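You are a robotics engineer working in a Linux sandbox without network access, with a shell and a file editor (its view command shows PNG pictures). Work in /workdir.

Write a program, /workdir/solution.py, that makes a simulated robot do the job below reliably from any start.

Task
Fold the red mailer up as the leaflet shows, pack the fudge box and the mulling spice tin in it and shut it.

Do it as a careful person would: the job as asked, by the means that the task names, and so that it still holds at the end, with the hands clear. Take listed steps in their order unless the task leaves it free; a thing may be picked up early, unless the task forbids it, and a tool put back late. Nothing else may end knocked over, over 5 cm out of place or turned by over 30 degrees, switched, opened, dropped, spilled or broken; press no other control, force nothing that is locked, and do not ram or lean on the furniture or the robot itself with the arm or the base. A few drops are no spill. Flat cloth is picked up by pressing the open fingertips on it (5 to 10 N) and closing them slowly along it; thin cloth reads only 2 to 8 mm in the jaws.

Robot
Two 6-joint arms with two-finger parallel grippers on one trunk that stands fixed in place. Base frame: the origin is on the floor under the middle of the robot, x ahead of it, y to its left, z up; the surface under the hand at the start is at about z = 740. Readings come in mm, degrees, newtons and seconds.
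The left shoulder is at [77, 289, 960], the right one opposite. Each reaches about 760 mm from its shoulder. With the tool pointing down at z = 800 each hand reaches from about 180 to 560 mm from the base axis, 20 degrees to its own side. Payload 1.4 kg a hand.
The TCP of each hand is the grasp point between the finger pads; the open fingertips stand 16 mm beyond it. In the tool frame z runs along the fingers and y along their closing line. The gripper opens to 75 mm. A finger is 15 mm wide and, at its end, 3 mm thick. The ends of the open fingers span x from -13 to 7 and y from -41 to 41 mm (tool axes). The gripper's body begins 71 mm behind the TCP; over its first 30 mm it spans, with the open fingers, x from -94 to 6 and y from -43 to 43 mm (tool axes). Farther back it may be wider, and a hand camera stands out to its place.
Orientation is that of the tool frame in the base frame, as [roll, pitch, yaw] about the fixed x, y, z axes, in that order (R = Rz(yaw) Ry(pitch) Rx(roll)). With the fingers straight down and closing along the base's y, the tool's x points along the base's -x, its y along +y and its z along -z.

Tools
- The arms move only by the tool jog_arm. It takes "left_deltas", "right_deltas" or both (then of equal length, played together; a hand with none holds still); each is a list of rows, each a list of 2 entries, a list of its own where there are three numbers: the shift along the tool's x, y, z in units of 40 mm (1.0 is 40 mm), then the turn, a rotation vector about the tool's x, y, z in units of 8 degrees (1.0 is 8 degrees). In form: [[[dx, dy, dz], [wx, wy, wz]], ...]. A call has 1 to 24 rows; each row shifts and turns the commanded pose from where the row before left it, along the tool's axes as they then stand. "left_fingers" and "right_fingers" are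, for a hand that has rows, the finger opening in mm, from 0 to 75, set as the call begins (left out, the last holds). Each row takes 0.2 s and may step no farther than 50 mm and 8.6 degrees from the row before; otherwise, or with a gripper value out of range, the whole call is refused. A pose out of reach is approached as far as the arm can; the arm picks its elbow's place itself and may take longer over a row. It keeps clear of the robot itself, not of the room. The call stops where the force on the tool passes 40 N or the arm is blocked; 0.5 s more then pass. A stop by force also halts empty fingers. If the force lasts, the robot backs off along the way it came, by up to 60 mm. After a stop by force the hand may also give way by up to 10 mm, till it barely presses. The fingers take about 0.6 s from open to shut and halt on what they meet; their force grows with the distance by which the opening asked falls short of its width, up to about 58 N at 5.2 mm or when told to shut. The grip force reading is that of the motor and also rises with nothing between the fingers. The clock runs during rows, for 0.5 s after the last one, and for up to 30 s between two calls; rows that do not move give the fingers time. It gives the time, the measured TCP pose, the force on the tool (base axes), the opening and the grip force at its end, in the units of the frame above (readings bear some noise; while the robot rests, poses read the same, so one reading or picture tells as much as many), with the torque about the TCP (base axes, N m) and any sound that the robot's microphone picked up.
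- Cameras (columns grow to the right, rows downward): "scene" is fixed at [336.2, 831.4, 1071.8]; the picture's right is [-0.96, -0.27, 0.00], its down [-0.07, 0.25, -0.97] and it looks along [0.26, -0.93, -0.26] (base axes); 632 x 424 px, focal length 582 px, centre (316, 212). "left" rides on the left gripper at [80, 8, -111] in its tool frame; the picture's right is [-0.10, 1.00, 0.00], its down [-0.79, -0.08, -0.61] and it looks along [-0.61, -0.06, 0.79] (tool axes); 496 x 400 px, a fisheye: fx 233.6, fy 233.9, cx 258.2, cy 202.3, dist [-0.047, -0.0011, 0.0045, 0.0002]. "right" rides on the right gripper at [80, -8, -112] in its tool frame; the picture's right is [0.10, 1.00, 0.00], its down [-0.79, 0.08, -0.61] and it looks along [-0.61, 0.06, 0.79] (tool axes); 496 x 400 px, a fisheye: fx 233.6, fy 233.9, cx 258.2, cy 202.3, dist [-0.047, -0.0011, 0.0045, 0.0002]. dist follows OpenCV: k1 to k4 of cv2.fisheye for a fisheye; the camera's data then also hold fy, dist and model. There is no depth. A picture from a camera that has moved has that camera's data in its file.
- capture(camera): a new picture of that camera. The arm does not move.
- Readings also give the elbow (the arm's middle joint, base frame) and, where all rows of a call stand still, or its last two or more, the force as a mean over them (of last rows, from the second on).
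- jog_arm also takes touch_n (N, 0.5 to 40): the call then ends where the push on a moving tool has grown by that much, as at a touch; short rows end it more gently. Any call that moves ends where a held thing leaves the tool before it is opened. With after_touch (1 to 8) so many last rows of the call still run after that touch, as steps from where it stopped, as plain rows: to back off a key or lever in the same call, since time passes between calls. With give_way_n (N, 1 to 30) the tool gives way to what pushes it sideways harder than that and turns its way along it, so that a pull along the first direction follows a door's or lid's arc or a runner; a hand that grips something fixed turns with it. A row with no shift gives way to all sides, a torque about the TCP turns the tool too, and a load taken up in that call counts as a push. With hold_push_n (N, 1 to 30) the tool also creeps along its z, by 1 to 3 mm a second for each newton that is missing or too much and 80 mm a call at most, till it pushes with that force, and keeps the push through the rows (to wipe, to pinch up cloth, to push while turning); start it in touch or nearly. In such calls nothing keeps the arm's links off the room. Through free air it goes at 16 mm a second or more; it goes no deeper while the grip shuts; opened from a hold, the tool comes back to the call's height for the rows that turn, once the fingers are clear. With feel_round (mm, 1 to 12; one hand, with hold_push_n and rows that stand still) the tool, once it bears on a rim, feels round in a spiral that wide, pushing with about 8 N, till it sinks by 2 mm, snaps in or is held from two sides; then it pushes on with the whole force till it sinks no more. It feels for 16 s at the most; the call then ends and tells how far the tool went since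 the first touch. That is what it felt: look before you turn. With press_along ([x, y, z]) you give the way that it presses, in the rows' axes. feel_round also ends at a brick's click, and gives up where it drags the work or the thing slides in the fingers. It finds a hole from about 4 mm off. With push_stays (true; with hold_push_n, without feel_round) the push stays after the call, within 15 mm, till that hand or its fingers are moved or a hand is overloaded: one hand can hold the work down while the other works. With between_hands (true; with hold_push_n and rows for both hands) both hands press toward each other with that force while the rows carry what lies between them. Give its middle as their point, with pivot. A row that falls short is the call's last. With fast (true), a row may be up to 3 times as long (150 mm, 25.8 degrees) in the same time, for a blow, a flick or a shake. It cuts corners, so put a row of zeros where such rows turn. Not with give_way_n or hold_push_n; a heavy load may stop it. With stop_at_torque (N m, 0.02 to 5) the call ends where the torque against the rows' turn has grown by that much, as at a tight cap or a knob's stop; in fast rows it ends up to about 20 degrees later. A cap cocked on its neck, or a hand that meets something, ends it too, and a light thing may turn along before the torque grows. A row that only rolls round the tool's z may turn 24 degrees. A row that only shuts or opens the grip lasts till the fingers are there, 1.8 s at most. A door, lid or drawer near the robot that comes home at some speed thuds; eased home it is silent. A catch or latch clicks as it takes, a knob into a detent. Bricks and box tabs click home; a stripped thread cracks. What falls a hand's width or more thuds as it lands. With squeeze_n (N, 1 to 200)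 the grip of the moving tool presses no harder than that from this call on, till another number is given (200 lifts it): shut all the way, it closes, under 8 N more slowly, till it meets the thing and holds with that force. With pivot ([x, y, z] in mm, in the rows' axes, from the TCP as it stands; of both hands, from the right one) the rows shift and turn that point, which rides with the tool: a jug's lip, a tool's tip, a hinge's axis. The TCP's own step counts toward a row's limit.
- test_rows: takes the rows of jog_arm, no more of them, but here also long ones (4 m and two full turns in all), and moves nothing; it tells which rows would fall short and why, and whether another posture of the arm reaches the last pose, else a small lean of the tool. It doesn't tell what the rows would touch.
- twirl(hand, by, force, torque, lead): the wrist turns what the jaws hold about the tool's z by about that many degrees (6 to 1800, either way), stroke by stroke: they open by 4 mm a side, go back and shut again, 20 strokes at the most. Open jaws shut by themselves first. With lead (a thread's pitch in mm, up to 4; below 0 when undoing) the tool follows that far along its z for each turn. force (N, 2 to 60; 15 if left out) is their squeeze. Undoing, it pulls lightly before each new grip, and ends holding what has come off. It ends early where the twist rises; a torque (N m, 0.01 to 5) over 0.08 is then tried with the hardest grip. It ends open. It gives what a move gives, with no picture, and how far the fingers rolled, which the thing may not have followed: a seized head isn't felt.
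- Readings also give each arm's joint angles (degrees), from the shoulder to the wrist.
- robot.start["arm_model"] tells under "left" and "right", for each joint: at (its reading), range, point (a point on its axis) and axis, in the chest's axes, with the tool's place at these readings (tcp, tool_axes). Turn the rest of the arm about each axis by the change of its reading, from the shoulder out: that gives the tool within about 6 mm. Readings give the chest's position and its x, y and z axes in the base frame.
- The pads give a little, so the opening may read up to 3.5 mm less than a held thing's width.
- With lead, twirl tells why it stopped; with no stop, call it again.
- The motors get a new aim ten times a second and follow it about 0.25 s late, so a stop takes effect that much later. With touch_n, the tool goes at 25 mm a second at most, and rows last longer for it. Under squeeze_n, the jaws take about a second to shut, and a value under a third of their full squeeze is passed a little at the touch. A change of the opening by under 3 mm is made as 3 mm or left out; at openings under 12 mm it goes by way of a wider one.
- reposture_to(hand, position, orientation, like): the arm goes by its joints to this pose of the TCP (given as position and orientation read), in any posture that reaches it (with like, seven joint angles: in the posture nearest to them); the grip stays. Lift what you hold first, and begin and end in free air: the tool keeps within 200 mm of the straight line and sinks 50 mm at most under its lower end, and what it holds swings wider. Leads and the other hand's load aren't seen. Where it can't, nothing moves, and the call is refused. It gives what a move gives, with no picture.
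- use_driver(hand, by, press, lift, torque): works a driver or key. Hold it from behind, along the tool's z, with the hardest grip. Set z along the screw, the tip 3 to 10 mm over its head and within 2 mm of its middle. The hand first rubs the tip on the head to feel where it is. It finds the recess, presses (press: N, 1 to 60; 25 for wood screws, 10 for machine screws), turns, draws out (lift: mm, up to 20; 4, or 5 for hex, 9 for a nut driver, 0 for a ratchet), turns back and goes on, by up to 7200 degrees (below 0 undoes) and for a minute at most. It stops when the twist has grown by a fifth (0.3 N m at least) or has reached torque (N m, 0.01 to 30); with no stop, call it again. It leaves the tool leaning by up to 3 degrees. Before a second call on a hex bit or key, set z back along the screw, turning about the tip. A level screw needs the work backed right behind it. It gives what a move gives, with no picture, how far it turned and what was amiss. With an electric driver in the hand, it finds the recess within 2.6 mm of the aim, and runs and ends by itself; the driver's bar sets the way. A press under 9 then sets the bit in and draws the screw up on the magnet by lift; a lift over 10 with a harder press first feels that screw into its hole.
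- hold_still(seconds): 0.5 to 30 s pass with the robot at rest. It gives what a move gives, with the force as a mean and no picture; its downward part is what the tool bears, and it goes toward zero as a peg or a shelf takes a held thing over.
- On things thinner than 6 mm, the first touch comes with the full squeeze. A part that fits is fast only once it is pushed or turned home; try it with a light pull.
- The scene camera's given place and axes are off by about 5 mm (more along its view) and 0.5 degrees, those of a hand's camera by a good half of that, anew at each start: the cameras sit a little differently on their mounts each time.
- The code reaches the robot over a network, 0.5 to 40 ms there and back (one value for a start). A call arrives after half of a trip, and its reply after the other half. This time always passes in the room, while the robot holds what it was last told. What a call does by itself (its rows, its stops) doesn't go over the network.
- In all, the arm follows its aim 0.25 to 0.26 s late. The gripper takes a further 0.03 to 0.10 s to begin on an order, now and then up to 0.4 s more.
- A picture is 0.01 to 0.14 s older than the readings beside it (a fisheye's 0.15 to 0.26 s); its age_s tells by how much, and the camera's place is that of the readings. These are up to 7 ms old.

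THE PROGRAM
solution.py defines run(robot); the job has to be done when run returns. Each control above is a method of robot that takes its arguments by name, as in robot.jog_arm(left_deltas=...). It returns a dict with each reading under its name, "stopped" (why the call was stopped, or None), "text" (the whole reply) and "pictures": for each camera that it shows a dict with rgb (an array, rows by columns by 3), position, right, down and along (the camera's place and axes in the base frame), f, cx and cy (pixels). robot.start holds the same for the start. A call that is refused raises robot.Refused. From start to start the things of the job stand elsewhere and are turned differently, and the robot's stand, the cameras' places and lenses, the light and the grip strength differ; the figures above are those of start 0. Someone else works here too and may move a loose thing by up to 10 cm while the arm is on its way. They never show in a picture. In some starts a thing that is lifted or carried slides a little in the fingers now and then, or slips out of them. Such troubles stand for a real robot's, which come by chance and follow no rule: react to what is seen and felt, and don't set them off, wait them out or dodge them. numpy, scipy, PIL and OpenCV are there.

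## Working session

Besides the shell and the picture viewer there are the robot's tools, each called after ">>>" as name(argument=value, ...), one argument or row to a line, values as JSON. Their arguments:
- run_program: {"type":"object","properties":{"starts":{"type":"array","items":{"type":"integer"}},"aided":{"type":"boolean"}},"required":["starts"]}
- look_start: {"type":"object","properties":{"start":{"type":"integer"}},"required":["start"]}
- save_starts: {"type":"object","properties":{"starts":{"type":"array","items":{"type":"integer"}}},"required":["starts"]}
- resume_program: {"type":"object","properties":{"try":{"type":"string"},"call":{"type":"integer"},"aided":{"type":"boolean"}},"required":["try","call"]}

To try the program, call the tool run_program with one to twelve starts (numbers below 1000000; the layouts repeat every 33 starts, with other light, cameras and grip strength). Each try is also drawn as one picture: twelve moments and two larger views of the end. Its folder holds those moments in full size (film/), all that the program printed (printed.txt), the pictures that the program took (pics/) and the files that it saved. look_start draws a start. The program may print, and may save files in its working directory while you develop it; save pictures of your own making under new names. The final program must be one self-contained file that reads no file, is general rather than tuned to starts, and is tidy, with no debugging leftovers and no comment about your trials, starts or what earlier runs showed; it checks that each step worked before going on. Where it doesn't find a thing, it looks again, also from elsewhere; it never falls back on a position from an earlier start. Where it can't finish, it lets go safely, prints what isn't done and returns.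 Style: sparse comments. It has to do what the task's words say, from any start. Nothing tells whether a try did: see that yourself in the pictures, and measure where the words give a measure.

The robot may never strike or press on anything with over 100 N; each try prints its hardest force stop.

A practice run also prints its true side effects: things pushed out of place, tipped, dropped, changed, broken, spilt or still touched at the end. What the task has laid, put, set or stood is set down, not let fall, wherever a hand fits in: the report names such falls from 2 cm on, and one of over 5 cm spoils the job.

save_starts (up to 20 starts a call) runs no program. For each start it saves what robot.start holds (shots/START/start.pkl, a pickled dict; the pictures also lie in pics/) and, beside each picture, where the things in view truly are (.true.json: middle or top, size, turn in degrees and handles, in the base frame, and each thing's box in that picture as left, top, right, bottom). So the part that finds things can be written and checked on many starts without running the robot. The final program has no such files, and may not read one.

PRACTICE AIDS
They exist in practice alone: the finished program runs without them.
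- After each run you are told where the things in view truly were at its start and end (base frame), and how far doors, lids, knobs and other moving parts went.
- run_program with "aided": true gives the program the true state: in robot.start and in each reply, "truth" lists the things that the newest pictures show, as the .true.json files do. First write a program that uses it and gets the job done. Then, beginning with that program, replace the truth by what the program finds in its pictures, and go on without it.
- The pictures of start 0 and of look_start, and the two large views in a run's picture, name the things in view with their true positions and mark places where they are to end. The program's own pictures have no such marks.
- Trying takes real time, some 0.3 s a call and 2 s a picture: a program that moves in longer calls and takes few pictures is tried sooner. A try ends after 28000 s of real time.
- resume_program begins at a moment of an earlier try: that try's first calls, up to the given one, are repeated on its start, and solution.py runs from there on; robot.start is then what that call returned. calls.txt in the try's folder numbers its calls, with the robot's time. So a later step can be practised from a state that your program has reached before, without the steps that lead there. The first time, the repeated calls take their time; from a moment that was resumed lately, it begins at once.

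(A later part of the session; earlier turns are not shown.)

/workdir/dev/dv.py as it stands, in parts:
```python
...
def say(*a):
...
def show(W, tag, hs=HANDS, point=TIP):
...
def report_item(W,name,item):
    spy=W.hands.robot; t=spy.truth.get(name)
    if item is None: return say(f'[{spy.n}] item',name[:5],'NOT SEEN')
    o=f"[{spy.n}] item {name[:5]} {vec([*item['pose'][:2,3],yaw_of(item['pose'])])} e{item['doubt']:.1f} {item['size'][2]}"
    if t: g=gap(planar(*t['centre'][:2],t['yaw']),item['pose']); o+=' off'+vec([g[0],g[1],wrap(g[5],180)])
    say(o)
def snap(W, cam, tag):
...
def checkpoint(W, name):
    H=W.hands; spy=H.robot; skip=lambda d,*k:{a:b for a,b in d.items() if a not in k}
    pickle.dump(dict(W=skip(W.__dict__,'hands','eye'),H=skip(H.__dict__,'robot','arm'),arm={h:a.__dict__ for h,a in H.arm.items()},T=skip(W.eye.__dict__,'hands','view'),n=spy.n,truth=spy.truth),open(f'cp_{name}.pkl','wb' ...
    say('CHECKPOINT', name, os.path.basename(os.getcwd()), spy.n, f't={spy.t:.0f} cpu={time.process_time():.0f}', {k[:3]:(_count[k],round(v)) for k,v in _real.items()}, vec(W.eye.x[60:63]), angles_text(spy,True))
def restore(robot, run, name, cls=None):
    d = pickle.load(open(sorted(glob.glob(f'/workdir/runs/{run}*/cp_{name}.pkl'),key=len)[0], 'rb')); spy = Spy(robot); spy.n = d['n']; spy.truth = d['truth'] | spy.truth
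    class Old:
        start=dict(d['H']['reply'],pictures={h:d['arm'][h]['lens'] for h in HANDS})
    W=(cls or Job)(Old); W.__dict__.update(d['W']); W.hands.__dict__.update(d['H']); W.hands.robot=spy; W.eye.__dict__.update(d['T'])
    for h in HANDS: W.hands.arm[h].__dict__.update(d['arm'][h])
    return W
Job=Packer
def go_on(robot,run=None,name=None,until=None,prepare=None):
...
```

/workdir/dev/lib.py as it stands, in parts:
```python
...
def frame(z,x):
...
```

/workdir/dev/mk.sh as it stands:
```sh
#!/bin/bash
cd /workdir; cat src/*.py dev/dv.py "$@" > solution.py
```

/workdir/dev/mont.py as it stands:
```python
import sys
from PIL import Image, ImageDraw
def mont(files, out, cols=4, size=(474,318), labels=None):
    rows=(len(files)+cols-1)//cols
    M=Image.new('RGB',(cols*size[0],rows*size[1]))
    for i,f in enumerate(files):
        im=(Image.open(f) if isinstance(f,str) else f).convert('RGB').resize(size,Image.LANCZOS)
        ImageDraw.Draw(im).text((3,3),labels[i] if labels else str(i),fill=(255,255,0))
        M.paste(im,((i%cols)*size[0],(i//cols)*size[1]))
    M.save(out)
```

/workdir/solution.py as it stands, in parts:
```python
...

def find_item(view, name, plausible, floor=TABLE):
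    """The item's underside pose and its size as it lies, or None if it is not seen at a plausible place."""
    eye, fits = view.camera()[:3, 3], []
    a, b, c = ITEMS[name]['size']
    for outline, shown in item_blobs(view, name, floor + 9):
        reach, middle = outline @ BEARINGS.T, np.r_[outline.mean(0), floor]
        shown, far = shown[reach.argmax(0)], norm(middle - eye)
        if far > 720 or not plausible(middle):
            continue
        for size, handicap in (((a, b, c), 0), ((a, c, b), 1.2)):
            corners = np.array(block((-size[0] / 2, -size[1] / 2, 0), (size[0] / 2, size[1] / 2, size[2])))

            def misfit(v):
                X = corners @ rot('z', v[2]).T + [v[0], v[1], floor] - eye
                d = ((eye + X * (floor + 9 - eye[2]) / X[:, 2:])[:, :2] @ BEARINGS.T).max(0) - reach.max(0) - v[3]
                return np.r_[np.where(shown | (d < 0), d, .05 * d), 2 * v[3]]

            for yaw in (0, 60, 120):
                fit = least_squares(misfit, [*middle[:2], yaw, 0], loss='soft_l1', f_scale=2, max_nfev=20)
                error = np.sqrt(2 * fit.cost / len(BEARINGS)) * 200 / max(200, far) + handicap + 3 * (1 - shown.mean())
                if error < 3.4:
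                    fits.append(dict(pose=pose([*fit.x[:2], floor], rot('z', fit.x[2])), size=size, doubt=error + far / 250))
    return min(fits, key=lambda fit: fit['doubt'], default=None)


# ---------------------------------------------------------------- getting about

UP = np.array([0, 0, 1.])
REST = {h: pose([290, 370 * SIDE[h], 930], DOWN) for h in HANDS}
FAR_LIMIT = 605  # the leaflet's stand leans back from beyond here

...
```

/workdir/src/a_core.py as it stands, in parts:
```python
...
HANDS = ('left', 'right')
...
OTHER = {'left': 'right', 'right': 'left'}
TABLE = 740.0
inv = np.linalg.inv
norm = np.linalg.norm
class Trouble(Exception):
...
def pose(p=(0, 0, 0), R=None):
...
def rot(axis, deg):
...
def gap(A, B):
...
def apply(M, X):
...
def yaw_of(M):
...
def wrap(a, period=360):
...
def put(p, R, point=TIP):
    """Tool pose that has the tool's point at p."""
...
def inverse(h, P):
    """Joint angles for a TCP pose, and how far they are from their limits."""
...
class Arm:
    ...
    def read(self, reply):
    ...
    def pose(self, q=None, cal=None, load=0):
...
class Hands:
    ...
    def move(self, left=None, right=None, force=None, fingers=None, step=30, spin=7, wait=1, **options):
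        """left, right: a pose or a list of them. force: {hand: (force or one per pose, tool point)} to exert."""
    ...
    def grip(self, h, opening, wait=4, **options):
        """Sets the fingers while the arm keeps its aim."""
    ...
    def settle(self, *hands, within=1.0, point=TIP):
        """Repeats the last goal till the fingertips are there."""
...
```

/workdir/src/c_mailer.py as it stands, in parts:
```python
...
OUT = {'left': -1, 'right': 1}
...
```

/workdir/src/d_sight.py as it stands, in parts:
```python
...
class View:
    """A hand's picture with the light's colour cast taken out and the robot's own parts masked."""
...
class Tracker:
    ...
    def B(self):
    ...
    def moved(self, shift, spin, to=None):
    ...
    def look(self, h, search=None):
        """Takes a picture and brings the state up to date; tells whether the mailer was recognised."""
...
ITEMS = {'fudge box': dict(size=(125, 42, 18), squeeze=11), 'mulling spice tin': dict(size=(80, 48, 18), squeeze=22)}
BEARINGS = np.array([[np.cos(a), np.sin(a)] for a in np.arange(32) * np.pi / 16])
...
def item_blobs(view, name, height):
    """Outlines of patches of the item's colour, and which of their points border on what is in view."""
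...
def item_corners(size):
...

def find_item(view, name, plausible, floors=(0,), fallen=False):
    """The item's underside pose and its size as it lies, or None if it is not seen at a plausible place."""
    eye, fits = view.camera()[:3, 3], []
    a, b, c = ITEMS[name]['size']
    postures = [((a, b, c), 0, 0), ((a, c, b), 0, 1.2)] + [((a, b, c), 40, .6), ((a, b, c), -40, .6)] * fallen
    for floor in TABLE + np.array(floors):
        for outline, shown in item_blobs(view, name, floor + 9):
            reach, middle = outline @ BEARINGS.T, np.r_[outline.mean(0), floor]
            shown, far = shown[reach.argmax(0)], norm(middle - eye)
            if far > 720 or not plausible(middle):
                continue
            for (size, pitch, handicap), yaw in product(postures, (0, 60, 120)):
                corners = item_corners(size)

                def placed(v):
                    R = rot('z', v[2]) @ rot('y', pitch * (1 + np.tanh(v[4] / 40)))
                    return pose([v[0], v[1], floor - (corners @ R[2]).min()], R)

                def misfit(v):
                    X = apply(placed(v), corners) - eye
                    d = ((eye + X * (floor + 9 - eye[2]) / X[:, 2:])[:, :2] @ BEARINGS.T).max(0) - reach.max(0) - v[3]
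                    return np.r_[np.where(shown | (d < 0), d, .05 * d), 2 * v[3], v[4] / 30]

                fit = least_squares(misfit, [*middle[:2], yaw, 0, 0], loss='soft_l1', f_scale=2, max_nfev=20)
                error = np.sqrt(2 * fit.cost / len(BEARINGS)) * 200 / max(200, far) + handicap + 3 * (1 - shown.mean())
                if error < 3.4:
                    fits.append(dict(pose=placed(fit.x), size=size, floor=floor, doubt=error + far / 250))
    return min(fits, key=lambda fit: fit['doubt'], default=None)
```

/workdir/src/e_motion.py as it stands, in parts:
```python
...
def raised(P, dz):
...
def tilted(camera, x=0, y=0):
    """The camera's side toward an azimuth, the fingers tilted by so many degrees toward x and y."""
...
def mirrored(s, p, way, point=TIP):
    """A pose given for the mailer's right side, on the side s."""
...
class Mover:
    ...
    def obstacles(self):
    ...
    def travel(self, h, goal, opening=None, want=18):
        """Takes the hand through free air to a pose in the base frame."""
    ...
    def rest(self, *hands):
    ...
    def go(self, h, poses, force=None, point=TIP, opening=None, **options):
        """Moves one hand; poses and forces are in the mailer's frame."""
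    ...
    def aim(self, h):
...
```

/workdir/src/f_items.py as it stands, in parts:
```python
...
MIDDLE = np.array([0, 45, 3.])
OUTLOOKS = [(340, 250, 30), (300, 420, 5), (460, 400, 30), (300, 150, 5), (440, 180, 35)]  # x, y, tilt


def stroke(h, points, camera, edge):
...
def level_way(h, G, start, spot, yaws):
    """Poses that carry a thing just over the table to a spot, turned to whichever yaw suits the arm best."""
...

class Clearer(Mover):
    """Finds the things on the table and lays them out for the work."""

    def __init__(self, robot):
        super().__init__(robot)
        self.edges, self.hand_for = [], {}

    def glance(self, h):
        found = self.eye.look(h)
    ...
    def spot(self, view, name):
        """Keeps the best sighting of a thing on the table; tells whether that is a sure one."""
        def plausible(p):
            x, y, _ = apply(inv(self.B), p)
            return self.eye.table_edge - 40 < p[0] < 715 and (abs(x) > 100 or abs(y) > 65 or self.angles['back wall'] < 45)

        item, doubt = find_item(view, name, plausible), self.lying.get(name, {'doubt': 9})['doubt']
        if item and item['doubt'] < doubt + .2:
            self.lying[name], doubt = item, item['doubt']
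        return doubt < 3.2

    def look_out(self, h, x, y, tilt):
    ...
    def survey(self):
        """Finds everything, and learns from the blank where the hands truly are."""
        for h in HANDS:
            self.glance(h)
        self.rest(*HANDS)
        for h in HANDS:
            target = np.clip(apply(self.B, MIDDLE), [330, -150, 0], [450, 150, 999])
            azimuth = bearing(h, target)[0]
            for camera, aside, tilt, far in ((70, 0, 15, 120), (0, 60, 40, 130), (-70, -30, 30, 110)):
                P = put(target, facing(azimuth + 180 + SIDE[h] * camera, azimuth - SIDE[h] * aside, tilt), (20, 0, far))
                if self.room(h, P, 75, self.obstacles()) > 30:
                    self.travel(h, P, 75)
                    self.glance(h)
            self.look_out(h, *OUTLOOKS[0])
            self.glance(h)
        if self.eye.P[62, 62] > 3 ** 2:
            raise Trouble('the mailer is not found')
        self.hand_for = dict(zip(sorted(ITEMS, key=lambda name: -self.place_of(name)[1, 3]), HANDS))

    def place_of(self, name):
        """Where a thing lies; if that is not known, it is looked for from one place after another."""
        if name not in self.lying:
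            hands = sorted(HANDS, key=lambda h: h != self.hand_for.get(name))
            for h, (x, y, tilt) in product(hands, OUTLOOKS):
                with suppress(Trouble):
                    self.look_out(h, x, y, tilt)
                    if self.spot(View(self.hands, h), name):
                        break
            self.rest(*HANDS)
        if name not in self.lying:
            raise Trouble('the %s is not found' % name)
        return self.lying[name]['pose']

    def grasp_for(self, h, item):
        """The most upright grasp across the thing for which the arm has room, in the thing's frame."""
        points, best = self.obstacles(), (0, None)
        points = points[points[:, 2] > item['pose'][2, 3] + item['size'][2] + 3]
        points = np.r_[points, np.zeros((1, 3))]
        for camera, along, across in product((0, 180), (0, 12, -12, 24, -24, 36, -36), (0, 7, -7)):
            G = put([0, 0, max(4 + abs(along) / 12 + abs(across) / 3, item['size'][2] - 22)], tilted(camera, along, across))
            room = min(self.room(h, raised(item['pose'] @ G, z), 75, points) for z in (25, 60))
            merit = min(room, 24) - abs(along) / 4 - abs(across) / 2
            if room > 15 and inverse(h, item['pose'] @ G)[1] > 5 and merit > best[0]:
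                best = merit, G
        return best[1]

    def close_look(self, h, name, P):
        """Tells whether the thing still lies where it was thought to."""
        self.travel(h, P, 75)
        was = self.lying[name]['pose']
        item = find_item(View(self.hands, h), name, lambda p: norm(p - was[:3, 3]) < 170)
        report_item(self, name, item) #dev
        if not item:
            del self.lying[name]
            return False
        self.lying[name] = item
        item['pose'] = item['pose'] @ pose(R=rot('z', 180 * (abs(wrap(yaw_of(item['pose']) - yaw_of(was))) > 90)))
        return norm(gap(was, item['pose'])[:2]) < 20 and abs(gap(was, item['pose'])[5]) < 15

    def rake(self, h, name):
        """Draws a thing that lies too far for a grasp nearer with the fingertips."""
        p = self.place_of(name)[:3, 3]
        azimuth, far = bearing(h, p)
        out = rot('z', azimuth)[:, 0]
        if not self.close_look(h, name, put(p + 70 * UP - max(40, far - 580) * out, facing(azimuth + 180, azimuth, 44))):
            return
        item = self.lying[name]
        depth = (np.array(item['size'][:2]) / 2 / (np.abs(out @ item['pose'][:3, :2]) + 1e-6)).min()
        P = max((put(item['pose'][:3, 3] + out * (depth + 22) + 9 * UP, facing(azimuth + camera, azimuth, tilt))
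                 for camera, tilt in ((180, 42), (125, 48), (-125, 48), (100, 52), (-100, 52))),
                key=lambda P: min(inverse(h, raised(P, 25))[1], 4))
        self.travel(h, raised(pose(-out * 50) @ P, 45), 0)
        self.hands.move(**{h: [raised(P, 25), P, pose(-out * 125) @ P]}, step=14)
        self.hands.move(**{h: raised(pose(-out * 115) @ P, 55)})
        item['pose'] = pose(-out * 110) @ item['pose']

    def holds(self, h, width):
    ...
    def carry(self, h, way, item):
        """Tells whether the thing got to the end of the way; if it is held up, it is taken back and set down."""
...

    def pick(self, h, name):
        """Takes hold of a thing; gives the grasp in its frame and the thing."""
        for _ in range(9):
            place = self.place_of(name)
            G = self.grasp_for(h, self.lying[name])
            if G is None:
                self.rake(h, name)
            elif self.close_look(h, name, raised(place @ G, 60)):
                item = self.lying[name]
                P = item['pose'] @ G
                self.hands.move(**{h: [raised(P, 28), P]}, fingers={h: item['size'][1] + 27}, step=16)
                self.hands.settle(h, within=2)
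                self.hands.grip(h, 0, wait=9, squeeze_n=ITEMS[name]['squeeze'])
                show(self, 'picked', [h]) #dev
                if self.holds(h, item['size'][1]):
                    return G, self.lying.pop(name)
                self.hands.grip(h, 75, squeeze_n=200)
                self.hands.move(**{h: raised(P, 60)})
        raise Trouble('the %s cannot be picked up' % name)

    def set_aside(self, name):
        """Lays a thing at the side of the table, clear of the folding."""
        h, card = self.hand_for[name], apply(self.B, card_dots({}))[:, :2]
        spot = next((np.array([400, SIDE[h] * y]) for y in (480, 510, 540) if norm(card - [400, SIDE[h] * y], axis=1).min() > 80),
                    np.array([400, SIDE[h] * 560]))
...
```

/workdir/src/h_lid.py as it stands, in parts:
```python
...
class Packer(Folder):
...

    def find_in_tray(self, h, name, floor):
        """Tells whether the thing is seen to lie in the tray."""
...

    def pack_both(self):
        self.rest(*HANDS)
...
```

View /workdir/dev/a.png

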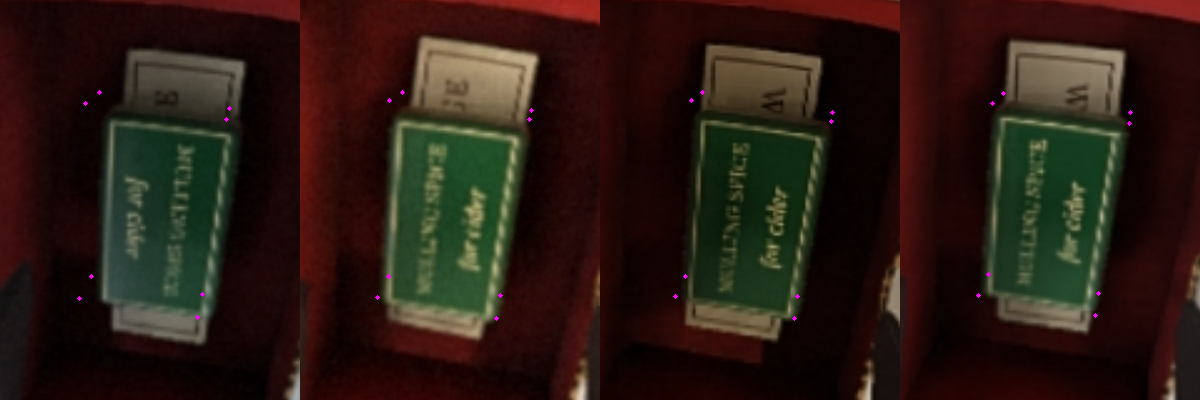

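```bash
cd /workdir; python - <<'E'
s=open('src/d_sight.py').read()
old=s[s.index("def find_item(view"):]
new='''def find_item(view, name, plausible, floor=TABLE):
    """The item's underside pose and its size as it lies, or None if it is not seen at a plausible place."""
    eye, fits = view.camera()[:3, 3], []
    a, b, c = ITEMS[name]['size']
    postures = [((a, b, c), 0, 0), ((a, c, b), 0, 1.2)]
    if floor > TABLE:
        postures += [((a, b, c), pitch, .8) for pitch in (40, -40)]
    for outline, shown in item_blobs(view, name, floor + 9):
        reach, middle = outline @ BEARINGS.T, np.r_[outline.mean(0), floor]
        shown, far = shown[reach.argmax(0)], norm(middle - eye)
        if far > 720 or not plausible(middle):
            continue
        for (size, pitch, handicap), yaw in product(postures, (0, 60, 120)):
            corners = item_corners(size)

            def placed(v):
                R = rot('z', v[2]) @ rot('y', pitch * (1 + np.tanh(v[4] / 40)))
                return pose([v[0], v[1], floor - (corners @ R[2]).min()], R)

            def misfit(v):
                X = apply(placed(v), corners) - eye
                d = ((eye + X * (floor + 9 - eye[2]) / X[:, 2:])[:, :2] @ BEARINGS.T).max(0) - reach.max(0) - v[3]
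                return np.r_[np.where(shown | (d < 0), d, .05 * d), 2 * v[3], v[4] / 30]

            fit = least_squares(misfit, [*middle[:2], yaw, 0, 0], loss='soft_l1', f_scale=2, max_nfev=20)
            error = np.sqrt(2 * fit.cost / len(BEARINGS)) * 200 / max(200, far) + handicap + 3 * (1 - shown.mean())
            if error < 3.4:
                fits.append(dict(pose=placed(fit.x), size=size, floor=floor, doubt=error + far / 250))
    return min(fits, key=lambda fit: fit['doubt'], default=None)
'''
s=s.replace(old,new)
open('src/d_sight.py','w').write(s)

s=open('src/f_items.py').read()
s=s.replace('''        self.hand_for = dict(zip(sorted(ITEMS, key=lambda name: -self.place_of(name)[1, 3]), HANDS))

    def place_of(self, name):
        """Where a thing lies; if that is not known, it is looked for from one place after another."""
        if name not in self.lying:
            hands = sorted(HANDS, key=lambda h: h != self.hand_for.get(name))
            for h, (x, y, tilt) in product(hands, OUTLOOKS):
                with suppress(Trouble):
                    self.look_out(h, x, y, tilt)
                    if self.spot(View(self.hands, h), name):
                        break
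            self.rest(*HANDS)
        if name not in self.lying:
''','''        for name, item in list(self.lying.items()):
            if item['doubt'] > SURE:
                self.search(name, 'left' if item['pose'][1, 3] > 0 else 'right')
        self.hand_for = dict(zip(sorted(ITEMS, key=lambda name: -self.place_of(name)[1, 3]), HANDS))

    def search(self, name, first):
        """Looks for a thing from one place after another."""
        for h, (x, y, tilt) in product((first, OTHER[first]), OUTLOOKS):
            with suppress(Trouble):
                self.look_out(h, x, y, tilt)
                if self.spot(View(self.hands, h), name):
                    break
        self.rest(*HANDS)

    def place_of(self, name):
        if name not in self.lying:
            self.search(name, self.hand_for.get(name, 'left'))
        if name not in self.lying:
''')
s=s.replace("        return doubt < 3.2\n","        return doubt < SURE\n")
s=s.replace("(440, 180, 35)]  # x, y, tilt\n","(440, 180, 35)]  # x, y, tilt\nSURE = 3.2\n")
old=s[s.index("    def grasp_for("):s.index("    def rake(")]
new='''    def grasp_for(self, h, item):
        """The squarest grasp across the thing for which the arm has room, in the thing's frame."""
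        points, best = self.obstacles(), (-99, None)
        own = (np.abs(apply(inv(item['pose']), points)) < np.multiply(item['size'], [.5, .5, 1]) + 1).all(1)
        points = np.r_[points[~own & (points[:, 2] > item['floor'] + item['size'][2] + 3)], np.zeros((1, 3))]
        heights, least = ((5, 30, 60), -4) if item['floor'] > TABLE else ((25, 60), 15)
        for camera, along, across in product((0, 180), (0, 12, -12, 24, -24, 36, -36), (0, 7, -7)):
            G = put([0, 0, max(4 + abs(along) / 12 + abs(across) / 3, item['size'][2] - 22)], tilted(camera, along, across))
            room = min(self.room(h, raised(item['pose'] @ G, z), opening_for(item), points) for z in heights)
            merit = min(room, 24) - abs(along) / 4 - abs(across) / 2
            if room > least and inverse(h, item['pose'] @ G)[1] > 5 and merit > best[0]:
                best = merit, G
        return best[1]

    def find_near(self, view, name, place):
        return find_item(view, name, lambda p: norm((p - place)[:2]) < 170)

    def close_look(self, h, name, P):
        """Tells whether the thing still lies where it was thought to."""
        self.travel(h, P, 75)
        was = self.lying[name]['pose']
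        item = self.find_near(View(self.hands, h), name, was[:3, 3])
        report_item(self, name, item) #dev
        if not item:
            del self.lying[name]
            return False
        self.lying[name] = item
        item['pose'] = item['pose'] @ pose(R=rot('z', 180 * (abs(wrap(yaw_of(item['pose']) - yaw_of(was))) > 90)))
        return norm(gap(was, item['pose'])[:2]) < 20 and norm(gap(was, item['pose'])[3:]) < 15

'''
s=s.replace(old,new)
old=s[s.index("    def pick("):s.index("    def set_aside(")]
new='''    def pick(self, h, name):
        """Takes hold of a thing; gives the grasp in its frame and the thing."""
        for height in (60, 60, 100, 45, 80, 60, 120, 45, 80):
            place, in_tray = self.place_of(name), self.lying[name]['floor'] > TABLE
            G = self.grasp_for(h, self.lying[name])
            if G is None and in_tray:
                break
            if G is None:
                self.rake(h, name)
            elif self.close_look(h, name, raised(place @ G, height + 25 * in_tray)):
                item = self.lying[name]
                P = item['pose'] @ G
                self.hands.move(**{h: [raised(P, 28 + 45 * in_tray), P]}, fingers={h: opening_for(item)}, step=16)
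                self.hands.settle(h, within=2)
                self.hands.grip(h, 0, wait=9, squeeze_n=ITEMS[name]['squeeze'])
                show(self, 'picked', [h]) #dev
                if self.holds(h, item['size'][1]):
                    return G, self.lying.pop(name)
                self.hands.grip(h, opening_for(item), squeeze_n=200)
                self.hands.move(**{h: raised(P, 60 + 25 * in_tray)})
        raise Trouble('the %s cannot be picked up' % name)

'''
s=s.replace(old,new)
s=s.replace('''class Clearer(Mover):''','''def opening_for(item):
    return item['size'][1] + (13 if item['floor'] > TABLE else 27)


class Clearer(Mover):''')
open('src/f_items.py','w').write(s)

s=open('src/h_lid.py').read()
old=s[s.index("    def find_in_tray("):s.index("    def pack_both(")]
new='''    def find_near(self, view, name, place):
        """By the tray a thing may also lie in it, on the other thing or against a wall."""
        if not self.locked or norm((place - self.B[:3, 3])[:2]) > 170:
            return super().find_near(view, name, place)
        for other in self.packed.values():
            over = lambda p: (np.abs(apply(inv(self.B @ other['place']), p)) < np.divide(other['size'], 2) + 6)[:2].all()
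            if item := find_item(view, name, over, TABLE + 3 + other['size'][2]):
                return item
        return find_item(view, name, lambda p: norm((p - place)[:2]) < 200, TABLE + 3)

    def look_into_tray(self, h, name):
        for p, way in (((10, -12, 105), (0, 0, 9)), ((0, -20, 120), (-90, 0, 12)), ((-20, -12, 100), (0, -15, 15))):
            with suppress(Trouble):
                self.reach(h, mirrored(OUT[h], p, way), 75)
            self.eye.look(h)
            item = self.find_near(self.eye.view, name, self.B[:3, 3])
            report_item(self, name, item) #dev
            if item and item['doubt'] < 3.6:
                return dict(item, place=inv(self.B) @ item['pose'])

    def stowed(self, item):
        return (np.abs(apply(inv(self.B) @ item['pose'], item_corners(item['size']))) < [97, 67, 66]).all()

    def put_in(self, h, name):
        """Lays a thing in the middle of the tray; tells whether it stayed in the fingers all the way."""
        below = list(self.packed.values())
        s, floor = OUT[h], 3 + sum(item['size'][2] for item in below)
        x, y = np.clip(below[0]['place'][:2, 3], [-30, -16], [30, 8]) if below else (0, 3)
        G, item = self.pick(h, name)
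        P, width, from_table = self.hands.arm[h].goal, item['size'][1], item['floor'] == TABLE
        R = rot('z', 180 * ((s * G if from_table else inv(self.B) @ item['pose'])[0, 0] < 0))
        tilt = 9 - np.degrees(R[1] @ G[:3, 2])  # the hand leans away from the lid
        M, high = pose([x, y, floor + width * abs(tilt) / 115], rot('x', tilt) @ R), 25 if self.stowed(item) else 88 - floor
        Q, beside = M @ G, self.B @ pose([s * 200 - x, -20, 0]) @ M
        if from_table:
            way = level_way(h, G, item['pose'], beside[:2, 3], [yaw_of(beside)]) + [raised(beside @ G, high)]
        else:
            way = [raised(P, 25 if self.stowed(item) else 75)]
        carried = self.carry(h, way + [self.B @ raised(Q, high), self.B @ raised(Q, 25)], item)
        show(self, 'above', [h]) #dev
        if carried:
            self.hands.settle(h, within=2)
            self.go(h, raised(Q, -1), step=6)
            show(self, 'down', [h]) #dev
            carried = self.holds(h, width)
        self.hands.grip(h, width + 7, squeeze_n=200)
        P = self.aim(h)
        self.go(h, [raised(P, 30), raised(P, max(35, 120 - P[2, 3]))])
        self.eye.moved(2, 1)
        return carried

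    def pack(self, name):
        """A thing that has slipped out of the fingers is taken up again and laid properly."""
        h = self.hand_for[name]
        for tries in range(6):
            laid = False
            with suppress(Trouble):
                laid = name in self.lying and self.put_in(h, name)
            item = self.look_into_tray(h, name)
            if item and self.stowed(item) and (laid or tries > 1):
                self.lying.pop(name, None)
                self.packed[name] = item
                return self.rest(h)
            if item:
                self.lying[name] = item
            self.place_of(name)
        raise Trouble('the %s does not get into the mailer' % name)

'''
s=s.replace(old,new)
open('src/h_lid.py','w').write(s)
s=open('dev/dv.py').read()
s=s.replace('''e{item['doubt']:.1f} {item['size'][2]}"''','''e{item['doubt']:.1f} {item['size'][2]} z{item['pose'][2,3]-740:.0f}"''')
s=s.replace("    for h in HANDS: W.hands.arm[h].__dict__.update(d['arm'][h])\n","    for h in HANDS: W.hands.arm[h].__dict__.update(d['arm'][h])\n    for i in W.lying.values(): i.setdefault('floor',TABLE)\n")
open('dev/dv.py','w').write(s)
E
cat > dev/r.py <<'E'
def run(robot): go_on(robot,'081_start5','fold_right_side','pack_both')
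E
dev/mk.sh dev/r.py; grep -n "find_item\|find_in_tray" dev/dry.py | head
```

```text
51:def find_item(v,name,plausible,floor=TABLE,**k):
```

>>> resume_program(
  try="081_start5",
  call=368,
  aided=true,
)

```text
start 5: the program ran to its end; ended at 770 s after 63 calls; force stops 0; side effects: none; picture: runs/082_start5/film.png
truly, at the start (base frame, mm): red mailer middle [306.0, -35.0, 741.0], turned -109.0 degrees; fudge box middle [405.0, 353.0, 749.0], turned -28.0 degrees; red mailer inside top [309.0, -37.0, 743.0], turned -109.0 degrees; mulling spice tin middle [578.0, -286.0, 749.0], turned 71.0 degrees; red mailer left inner wall middle [369.0, 148.0, 741.0], turned to 0.0 degrees (shut 90.0, open 0.0); red mailer left wall top middle [357.0, 116.0, 741.0], turned to 0.0 degrees (shut 90.0, open 0.0); red mailer left outer wall middle [346.0, 83.0, 741.0], turned to -0.0 degrees (shut 90.0, open 0.0); red mailer left front ear middle [261.0, 101.0, 741.0], turned to -0.0 degrees (shut 90.0, open 0.0); red mailer left back ear middle [425.0, 45.0, 741.0], turned to 0.0 degrees (shut 90.0, open 0.0); red mailer front wall middle [223.0, -7.0, 741.0], turned to 0.0 degrees (shut 90.0, open 0.0); red mailer left lid wing middle [505.0, 7.0, 741.0], turned to 0.0 degrees (shut 90.0, open 0.0); red mailer back wall middle [389.0, -64.0, 741.0], turned to -0.0 degrees (shut 90.0, open 0.0); red mailer lid middle [471.0, -92.0, 741.0], turned to -0.0 degrees (shut 90.0, open 0.0); red mailer right inner wall middle [242.0, -219.0, 741.0], turned to 0.0 degrees (shut 90.0, open 0.0); red mailer right front ear middle [186.0, -116.0, 741.0], turned to -0.0 degrees (shut 90.0, open 0.0); red mailer right outer wall middle [265.0, -154.0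, 741.0], turned to -0.0 degrees (shut 90.0, open 0.0)
truly, at the end (base frame, mm): red mailer middle [402.0, -4.0, 741.0], turned -90.0 degrees; fudge box middle [404.0, -5.0, 752.0], turned 90.0 degrees; red mailer inside top [406.0, -4.0, 743.0], turned -90.0 degrees; mulling spice tin middle [401.0, -9.0, 770.0], turned -90.0 degrees; red mailer right wall top middle [402.0, -94.0, 804.0], turned to 90.9 degrees (shut 90.0, open 0.0); red mailer left wall top middle [402.0, 86.0, 804.0], turned to 91.5 degrees (shut 90.0, open 0.0); red mailer left lid wing middle [473.0, 101.0, 858.0], turned to -0.1 degrees (shut 90.0, open 0.0); red mailer right lid wing middle [473.0, -109.0, 858.0], turned to 0.2 degrees (shut 90.0, open 0.0); red mailer right outer wall middle [402.0, -97.0, 773.0], turned to 89.6 degrees (shut 90.0, open 0.0); red mailer left outer wall middle [402.0, 90.0, 773.0], turned to 89.6 degrees (shut 90.0, open 0.0); red mailer right inner wall middle [402.0, -90.0, 773.0], turned to 88.5 degrees (shut 90.0, open 0.0); red mailer left inner wall middle [402.0, 83.0, 773.0], turned to 87.9 degrees (shut 90.0, open 0.0); red mailer front wall middle [346.0, -4.0, 773.0], turned to 90.6 degrees (shut 90.0, open 0.0); red mailer lid middle [473.0, -4.0, 858.0], turned to -13.9 degrees (shut 90.0, open 0.0); red mailer tuck flap middle [494.0, -4.0, 938.0], turned to 0.4 degrees (shut 90.0, open 0.0); red mailer back wall middle [459.0, -4.0, 773.0], turned to 89.2 degrees (shut 90.0, open 0.0)
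truly, parts that move: red mailer left inner wall turns from 90 (shut) to 0 (open) degrees: 0 at the start, 0 to 109.5 on the way, 87.9 at the end; red mailer left wall top turns from 90 (shut) to 0 (open) degrees: 0 at the start, 0 to 99.5 on the way, 91.5 at the end; red mailer left outer wall turns from 90 (shut) to 0 (open) degrees: -0 at the start, -0 to 90.4 on the way, 89.6 at the end; red mailer left front ear turns from 90 (shut) to 0 (open) degrees: -0 at the start, -10.1 to 172 on the way, 89.5 at the end; red mailer left back ear turns from 90 (shut) to 0 (open) degrees: 0 at the start, -78.9 to 162.6 on the way, 89.5 at the end; red mailer front wall turns from 90 (shut) to 0 (open) degrees: 0 at the start, 0 to 142.6 on the way, 90.6 at the end; red mailer left lid wing turns from 90 (shut) to 0 (open) degrees: 0 at the start, -0.1 to 0 on the way, -0.1 at the end; red mailer back wall turns from 90 (shut) to 0 (open) degrees: -0 at the start, -0 to 161.8 on the way, 89.2 at the end
```

```bash
cd /workdir; cut -c1-200 runs/082_start5/log.txt
```

```text
[372] item fudge [398 481 179] e1.7 18 z0 off[-3 2 -1]
[375] picked  l:[-482 -3 6] e[0 2 2] w40.6 g11 | B=89? F=91? lbe=90 lfe=90 li=88 lo=90 lt=92 L=-14? rbe=90 rfe=90 ri=88 ro=90 rt=91 | [3.0 -1.1 -0.1]
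   ! 376 ['stopped in row 13 (left hand): the held thing left the tool;'] [2 0 0] [0 0 -0]
[378] above   l:[-270 -10 18] e[0 0 0] w0.0 |  | [3.1 -1.2 -0.1]
[382] look l ok 214/0/227 s1 d[-0.5 -0.4 -0.2 0.0 -0.1 0.0]  | [2.7 -1.8 -0.2]
[382] item fudge NOT SEEN
[384] look l ok 248/0/251 s3 d[-0.3 -0.3 -0.5 0.0 -0.1 0.1]  | [2.9 -2.0 -0.2]
[384] item fudge [330 -32 88] e4.0 18 z3 off[149 -301 -55]
[386] look l ok 131/1/164 s3 d[0.3 -0.8 -0.5 0.1 0.0 0.0]  | [2.9 -1.8 -0.3]
[386] item fudge NOT SEEN
[392] item fudge [388 301 144] e1.9 18 z0 off[-4 0 1]
[394] picked  l:[-302 -16 3] e[0 -3 -1] w40.8 g10 |  | [2.9 -1.8 -0.3]
   ! 395 ['stopped in row 22 (left hand): the held thing left the tool;'] [0 0 0] [2 -1 0]
[397] above   l:[-99 -7 95] e[0 0 0] w0.0 g12 |  | [2.9 -1.9 -0.3]
[401] look l ok 215/0/230 s1 d[-0.1 0.6 0.4 0.0 0.0 0.0]  | [3.6 -1.9 -0.3]
[401] item fudge NOT SEEN
[403] look l ok 244/1/253 s2 d[-0.3 0.1 -0.4 -0.1 -0.1 0.0]  | [3.7 -2.1 -0.3]
[403] item fudge [387 190 91] e2.0 18 z3 off[1 -2 0]
[405] item fudge [390 193 92] e1.7 18 z0 off[-1 1 1]
[407] picked  l:[-192 -14 1] e[1 -1 -3] w40.8 g10 |  | [3.7 -2.1 -0.3]
[409] above   l:[1 1 33] e[1 -1 -2] w40.8 g9 |  | [3.7 -2.0 -0.3]
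[414] down    l:[0 2 11] e[0 -1 2] w40.8 g9 |  | [3.7 -2.0 -0.3]
[418] look l ok 174/4/192 s2 d[0.2 -1.1 -0.3 0.1 -0.1 0.0]  | [2.9 -1.7 -0.4]
[418] item fudge [404 -3 89] e1.7 18 z3 off[2 0 -1]
[421] item mulli [401 -481 -1] e2.1 18 z0 off[-3 -2 -1]
[423] picked  r:[478 -8 2] e[-1 -2 -2] w47.5 g20 |  | [2.9 -1.5 -0.3]
[425] above   r:[2 1 53] e[1 0 -1] w47.0 g21 |  | [2.9 -1.7 -0.3]
[426] down    r:[1 1 37] e[0 0 9] w47.0 g21 |  | [2.9 -1.7 -0.3]
[430] look r ok 207/1/220 s1 d[0.4 1.2 1.6 0.0 0.1 -0.1]  | [1.4 -2.1 -0.2]
[430] item mulli [402 -7 91] e2.4 18 z21 off[-2 1 1]
CHECKPOINT pack_both 082_start5 431 t=770 cpu=8 {'jog': (47, 156), 'cap': (12, 9), 'rep': (4, 3)} [404 -3 -90] B=89? F=91? lbe=90 lfe=90 li=88 lo=90 lt=92 L=-14? rbe=90 rfe=90 ri=88 ro=90 rt=91
```

```bash
cd /workdir; for f in runs/081_*/log.txt runs/077_*/log.txt; do echo -n "$(basename $(dirname $f)) "; grep -E "^\[[0-9]+\] (picked|down) " $f | sed -E 's/\[[0-9]+\] (.)[a-z]+ +.:\[[^ ]+ [^ ]+ ([^]]+)\] e\[[^ ]+ [^ ]+ ([^]]+)\] w([0-9.]+)( g[0-9]+)?.*/\1 z\2 e\3\5;/' | tr '\n' ' '; echo; done
```

```text
081_start10 p z3 e-1 g10; p z5 e-1 g19; p z1 e-3 g10; d z9 e-1 g10; p z5 e1 g19; d z29 e1 g19; 
081_start12 p z2 e-3 g10; p z1 e-3 g18; p z4 e0 g12; d z10 e0 g12; p z3 e-1 g17; d z31 e4 g17; 
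081_start19 p z4 e0 g10; p z5 e0 g20; p z3 e-1 g11; d z12 e3 g11; p z1 e-3 g21; d z28 e0 g21; 
081_start25 p z3 e-1 g8; p z3 e-1 g22; p z3 e-1 g10; d z9 e0 g10; p z3 e-1 g21; d z30 e3 g20; 
081_start27 p z3 e-1 g10; p z1 e-3 g9; d z10 e1 g10; p z17 e13 g22; p z5 e1 g17; d z27 e-1 g18; 
081_start29 p z3 e-2 g8; p z6 e0 g21; p z3 e-1 g9; d z10 e1 g10; p z2 e-2 g20; d z26 e-1 g21; 
081_start3 p z3 e-2 g9; p z4 e0 g17; p z1 e-3 g12; d z8 e-1 g12; p z2 e-2 g17; d z28 e0 g18; 
081_start30 p z3 e-1 g9; p z2 e-2 g9; d z9 e0 g8; p z3 e-1 g20; d z28 e0 g20; 
081_start34 
081_start4 p z1 e-3 g11; p z9 e3 g18; p z3 e-1 g12; d z9 e0 g11; p z1 e-3 g18; d z25 e-3 g18; 
081_start5 p z3 e-1 g9; p z3 e-1 g19; p z1 e-3 g10; 
081_start6 p z3 e-1; p z2 e-2 g9; p z1 e-3 g19; p z4 e0 g9; d z11 e2 g9; p z2 e-2 g20; d z29 e1 g19; 
077_start0 p z2 e-2 g7; p z5 e-1 g18; p z2 e-2 g8; d z9 e-1 g8; p z5 e1 g17; d z28 e0 g17; 
077_start1 p z2 e-2 g10; p z2 e-2 g18; p z4 e0 g10; d z10 e1 g10; p z2 e-2 g17; d z27 e-1 g17; 
077_start11 p z9 e0 g11; p z6 e0 g21; p z2 e-2 g13; d z7 e-2 g13; p z5 e1 g21; d z28 e0 g20; 
077_start18 p z7 e0 g12; p z4 e0 g20; p z2 e-2 g11; d z8 e-1 g10; p z2 e-2 g20; d z28 e0 g20; 
077_start3 p z2 e-3 g10; p z3 e-1 g18; 
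077_start30 p z3 e-1 g8; 
077_start5 p z6 e2 g9; p z0 e-4 g20; 
077_start7 p z1 e-3 g11; p z0 e-4 g17; p z5 e1 g11; d z20 e11 g14; p z1 e-3 g17; d z31 e3 g17; 
```

```bash
cd /workdir; cat > dev/e43.py <<'E'
DROPS={'left':[-60,-112],'right':[66]}
def run(robot):
    def prepare(W):
        plain=W.carry
        def carry(h,way,item):
            if not DROPS[h]: return plain(h,way,item)
            x=DROPS[h].pop(0); P=way[-2].copy(); P[:3,3]+=W.B[:3,0]*x
            if P[2,3]<TABLE+80: P[2,3]=TABLE+105
            plain(h,way[:-2]+[P],item); W.hands.grip(h,60,squeeze_n=200); snap(W,h,'d%d'%abs(x)); say('dropped',{n:(t['centre'],t['tilt']) for n,t in W.hands.robot.truth.items() if n in ITEMS}); return False
        W.carry=carry
    W=go_on(robot,'081_start5','fold_right_side','pack_both',prepare)
E
sed -i "s/pickle.dump(dict(W=skip(W.__dict__,'hands','eye')/pickle.dump(dict(W=skip(W.__dict__,'hands','eye','carry')/" dev/dv.py; dev/mk.sh dev/e43.py
```

```text
(no output)
```

>>> resume_program(
  try="081_start5",
  call=368,
  aided=true,
)

```text
start 5: the program ran to its end; ended at 1016 s after 271 calls; force stops 0; side effects: none; picture: runs/083_start5/film.png
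truly, at the start (base frame, mm): red mailer middle [306.0, -35.0, 741.0], turned -109.0 degrees; fudge box middle [405.0, 353.0, 749.0], turned -28.0 degrees; red mailer inside top [309.0, -37.0, 743.0], turned -109.0 degrees; mulling spice tin middle [578.0, -286.0, 749.0], turned 71.0 degrees; red mailer left inner wall middle [369.0, 148.0, 741.0], turned to 0.0 degrees (shut 90.0, open 0.0); red mailer left wall top middle [357.0, 116.0, 741.0], turned to 0.0 degrees (shut 90.0, open 0.0); red mailer left outer wall middle [346.0, 83.0, 741.0], turned to -0.0 degrees (shut 90.0, open 0.0); red mailer left front ear middle [261.0, 101.0, 741.0], turned to -0.0 degrees (shut 90.0, open 0.0); red mailer left back ear middle [425.0, 45.0, 741.0], turned to 0.0 degrees (shut 90.0, open 0.0); red mailer front wall middle [223.0, -7.0, 741.0], turned to 0.0 degrees (shut 90.0, open 0.0); red mailer left lid wing middle [505.0, 7.0, 741.0], turned to 0.0 degrees (shut 90.0, open 0.0); red mailer back wall middle [389.0, -64.0, 741.0], turned to -0.0 degrees (shut 90.0, open 0.0); red mailer lid middle [471.0, -92.0, 741.0], turned to -0.0 degrees (shut 90.0, open 0.0); red mailer right inner wall middle [242.0, -219.0, 741.0], turned to 0.0 degrees (shut 90.0, open 0.0); red mailer right front ear middle [186.0, -116.0, 741.0], turned to -0.0 degrees (shut 90.0, open 0.0); red mailer right outer wall middle [265.0, -154.0, 741.0], turned to -0.0 degrees (shut 90.0, open 0.0)
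truly, at the end (base frame, mm): red mailer middle [403.0, -6.0, 741.0], turned -91.0 degrees; fudge box middle [406.0, -4.0, 752.0], turned -90.0 degrees; red mailer inside top [407.0, -6.0, 743.0], turned -91.0 degrees; mulling spice tin middle [405.0, -2.0, 770.0], turned -91.0 degrees; red mailer right wall top middle [402.0, -97.0, 804.0], turned to 90.8 degrees (shut 90.0, open 0.0); red mailer right lid wing middle [473.0, -112.0, 858.0], turned to 0.2 degrees (shut 90.0, open 0.0); red mailer left wall top middle [404.0, 84.0, 804.0], turned to 91.4 degrees (shut 90.0, open 0.0); red mailer left lid wing middle [475.0, 98.0, 858.0], turned to -0.1 degrees (shut 90.0, open 0.0); red mailer right outer wall middle [402.0, -100.0, 773.0], turned to 89.6 degrees (shut 90.0, open 0.0); red mailer right inner wall middle [402.0, -93.0, 773.0], turned to 88.5 degrees (shut 90.0, open 0.0); red mailer left outer wall middle [404.0, 87.0, 773.0], turned to 89.6 degrees (shut 90.0, open 0.0); red mailer left inner wall middle [404.0, 80.0, 773.0], turned to 87.9 degrees (shut 90.0, open 0.0); red mailer front wall middle [347.0, -6.0, 773.0], turned to 90.6 degrees (shut 90.0, open 0.0); red mailer lid middle [474.0, -7.0, 858.0], turned to -13.9 degrees (shut 90.0, open 0.0); red mailer tuck flap middle [495.0, -7.0, 938.0], turned to 0.4 degrees (shut 90.0, open 0.0); red mailer back wall middle [460.0, -7.0, 773.0], turned to 89.3 degrees (shut 90.0, open 0.0)
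truly, parts that move: red mailer left inner wall turns from 90 (shut) to 0 (open) degrees: 0 at the start, 0 to 87.9 on the way, 87.9 at the end; red mailer left wall top turns from 90 (shut) to 0 (open) degrees: 0 at the start, 0 to 91.5 on the way, 91.4 at the end; red mailer left outer wall turns from 90 (shut) to 0 (open) degrees: -0 at the start, -0 to 89.6 on the way, 89.6 at the end; red mailer left front ear turns from 90 (shut) to 0 (open) degrees: -0 at the start, -0 to 89.5 on the way, 89.5 at the end; red mailer left back ear turns from 90 (shut) to 0 (open) degrees: 0 at the start, 0 to 89.5 on the way, 89.5 at the end; red mailer front wall turns from 90 (shut) to 0 (open) degrees: 0 at the start, 0 to 90.6 on the way, 90.6 at the end; red mailer left lid wing turns from 90 (shut) to 0 (open) degrees: 0 at the start, -0.1 to 0 on the way, -0.1 at the end; red mailer back wall turns from 90 (shut) to 0 (open) degrees: -0 at the start, -0 to 89.3 on the way, 89.3 at the end
```

```bash
cd /workdir; grep -v "look . ok" runs/083_start5/log.txt | cut -c1-170
```

```text
[372] item fudge [398 482 0] e1.6 18 z0 off[-3 3 0]
[374] picked  l:[-482 -3 1] e[1 1 -3] w40.6 g11 | B=89? F=91 lbe=90? lfe=90? li=88 lo=90 lt=92 L=-14 rbe=90 rfe=90 ri=88 ro=90 rt=91 | [3.0 -1.2 -0.1]
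dropped {'fudge box': ([405.0, 49.0, 790.0], 39), 'mulling spice tin': ([398.0, -483.0, 749.0], 0)}
[378] above   l:[-59 2 92] e[1 0 -3] w59.5 |  | [3.1 -1.2 -0.1]
[382] item fudge [405 57 90] e2.3 18 z44 off[-8 0 12]
[384] item fudge [407 59 90] e2.3 18 z43 off[-10 2 11]
[388] picked  l:[-54 4 52] e[0 1 2] w41.5 g8 |  | [2.9 -1.5 -0.3]
dropped {'fudge box': ([417.0, 120.0, 789.0], 42), 'mulling spice tin': ([398.0, -483.0, 749.0], 0)}
[391] above   l:[-112 4 101] e[0 1 3] w59.5 |  | [5.1 -0.4 -0.9]
[395] item fudge [417 118 89] e3.8 18 z43 off[2 0 11]
[397] item fudge [454 133 165] e3.6 18 z3 off[-14 37 76]
[399] item fudge [336 -27 93] e4.3 18 z3 off[149 -78 4]
[423] item fudge NOT SEEN
[435] item fudge NOT SEEN
[459] item fudge NOT SEEN
[483] item fudge NOT SEEN
[507] item fudge NOT SEEN
[531] item fudge NOT SEEN
[555] item fudge NOT SEEN
[579] item fudge [159 -21 91] e3.4 18 z3 off[145 -256 2]
[581] item fudge [416 117 91] e3.7 18 z46 off[3 -1 14]
[583] item fudge [452 132 164] e3.5 18 z3 off[-12 35 75]
[585] item fudge [416 117 89] e3.7 18 z44 off[3 0 12]
[587] item fudge [454 139 -8] e3.8 18 z3 off[-19 37 83]
[589] item fudge NOT SEEN
[591] item fudge [417 119 89] e3.8 18 z44 off[1 0 12]
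[593] item fudge [410 113 85] e3.4 18 z46 off[7 -6 -16]
[595] item fudge [425 2 89] e3.1 18 z3 off[118 10 0]
travel left lack 0 ends 22 4
[597] item fudge [416 117 91] e3.6 18 z46 off[3 -1 14]
[599] item fudge [417 116 89] e3.8 18 z42 off[4 0 -11]
[602] picked  l:[-122 12 48] e[0 0 1] w41.8 g9 |  | [4.3 -2.0 -0.4]
[603] above   l:[0 -1 32] e[0 -4 -3] w41.8 g8 |  | [4.3 -2.0 -0.4]
[606] down    l:[0 2 11] e[0 0 2] w41.5 g8 |  | [4.3 -2.0 -0.4]
[610] item fudge [407 -1 90] e1.6 18 z3 off[-3 1 0]
[613] item mulli [400 -481 -1] e2.0 18 z0 off[-2 -2 -1]
[615] picked  r:[477 -2 4] e[-1 -1 0] w47.5 g20 |  | [3.6 -1.3 -0.2]
dropped {'fudge box': ([406.0, -4.0, 752.0], 0), 'mulling spice tin': ([410.0, -62.0, 793.0], 38)}
[619] above   r:[66 2 95] e[2 0 -1] w60.5 |  | [3.6 -1.3 -0.2]
[623] item mulli [410 -65 91] e2.8 18 z47 off[3 0 12]
[625] item mulli [413 -66 91] e2.8 18 z49 off[4 3 14]
[628] picked  r:[56 7 53] e[1 0 -1] w48.2 g20 |  | [0.5 -2.4 -0.6]
[629] above   r:[-2 1 53] e[0 -1 -2] w48.2 g20 |  | [0.5 -2.4 -0.6]
[634] down    r:[-1 2 31] e[0 0 2] w48.2 g20 |  | [0.5 -2.4 -0.6]
[638] item mulli [405 1 92] e2.4 18 z21 off[-3 0 3]
CHECKPOINT pack_both 083_start5 639 t=1016 cpu=30 {'jog': (165, 345), 'cap': (106, 83)} [405 -4 -90] B=89 F=91 lbe=90? lfe=90? li=88 lo=90 lt=91 L=-14 rbe=90? rfe=90? ri=
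```

```bash
cd /workdir; ls runs/083_start5/pics | grep png | tail -22 | tr '\n' ' '; grep -n capture runs/083_start5/calls.txt | tail -16 | tr '\n' ' '
```

```text
622_right.png 624_right.png 626_right.png 628_right.png 630_right.png 634_left.png 636_left.png 638_left.png 640_left.png 643_left.png 645_left.png 647_left.png 649_left.png 651_left.png 653_left.png 655_left.png 666_left.png 669_right.png 676_right.png 680_right.png 682_right.png 695_right.png 581:581 911.5 s capture 583:583 916.0 s capture 585:585 920.9 s capture 587:587 925.7 s capture 589:589 930.1 s capture 591:591 932.4 s capture 593:593 937.2 s capture 595:595 942.8 s capture 597:597 945.8 s capture 599:599 948.5 s capture 610:610 966.4 s capture 613:613 972.3 s capture 619:619 986.7 s capture 623:623 990.7 s capture 625:625 992.6 s capture 638:638 1011.0 s capture 
```

```bash
cd /workdir; python dev/v.py 083_start5 L581_ok.jpg pics/649_left.png pics/651_left.png cols=3 w=440
```

```text
(no output)
```

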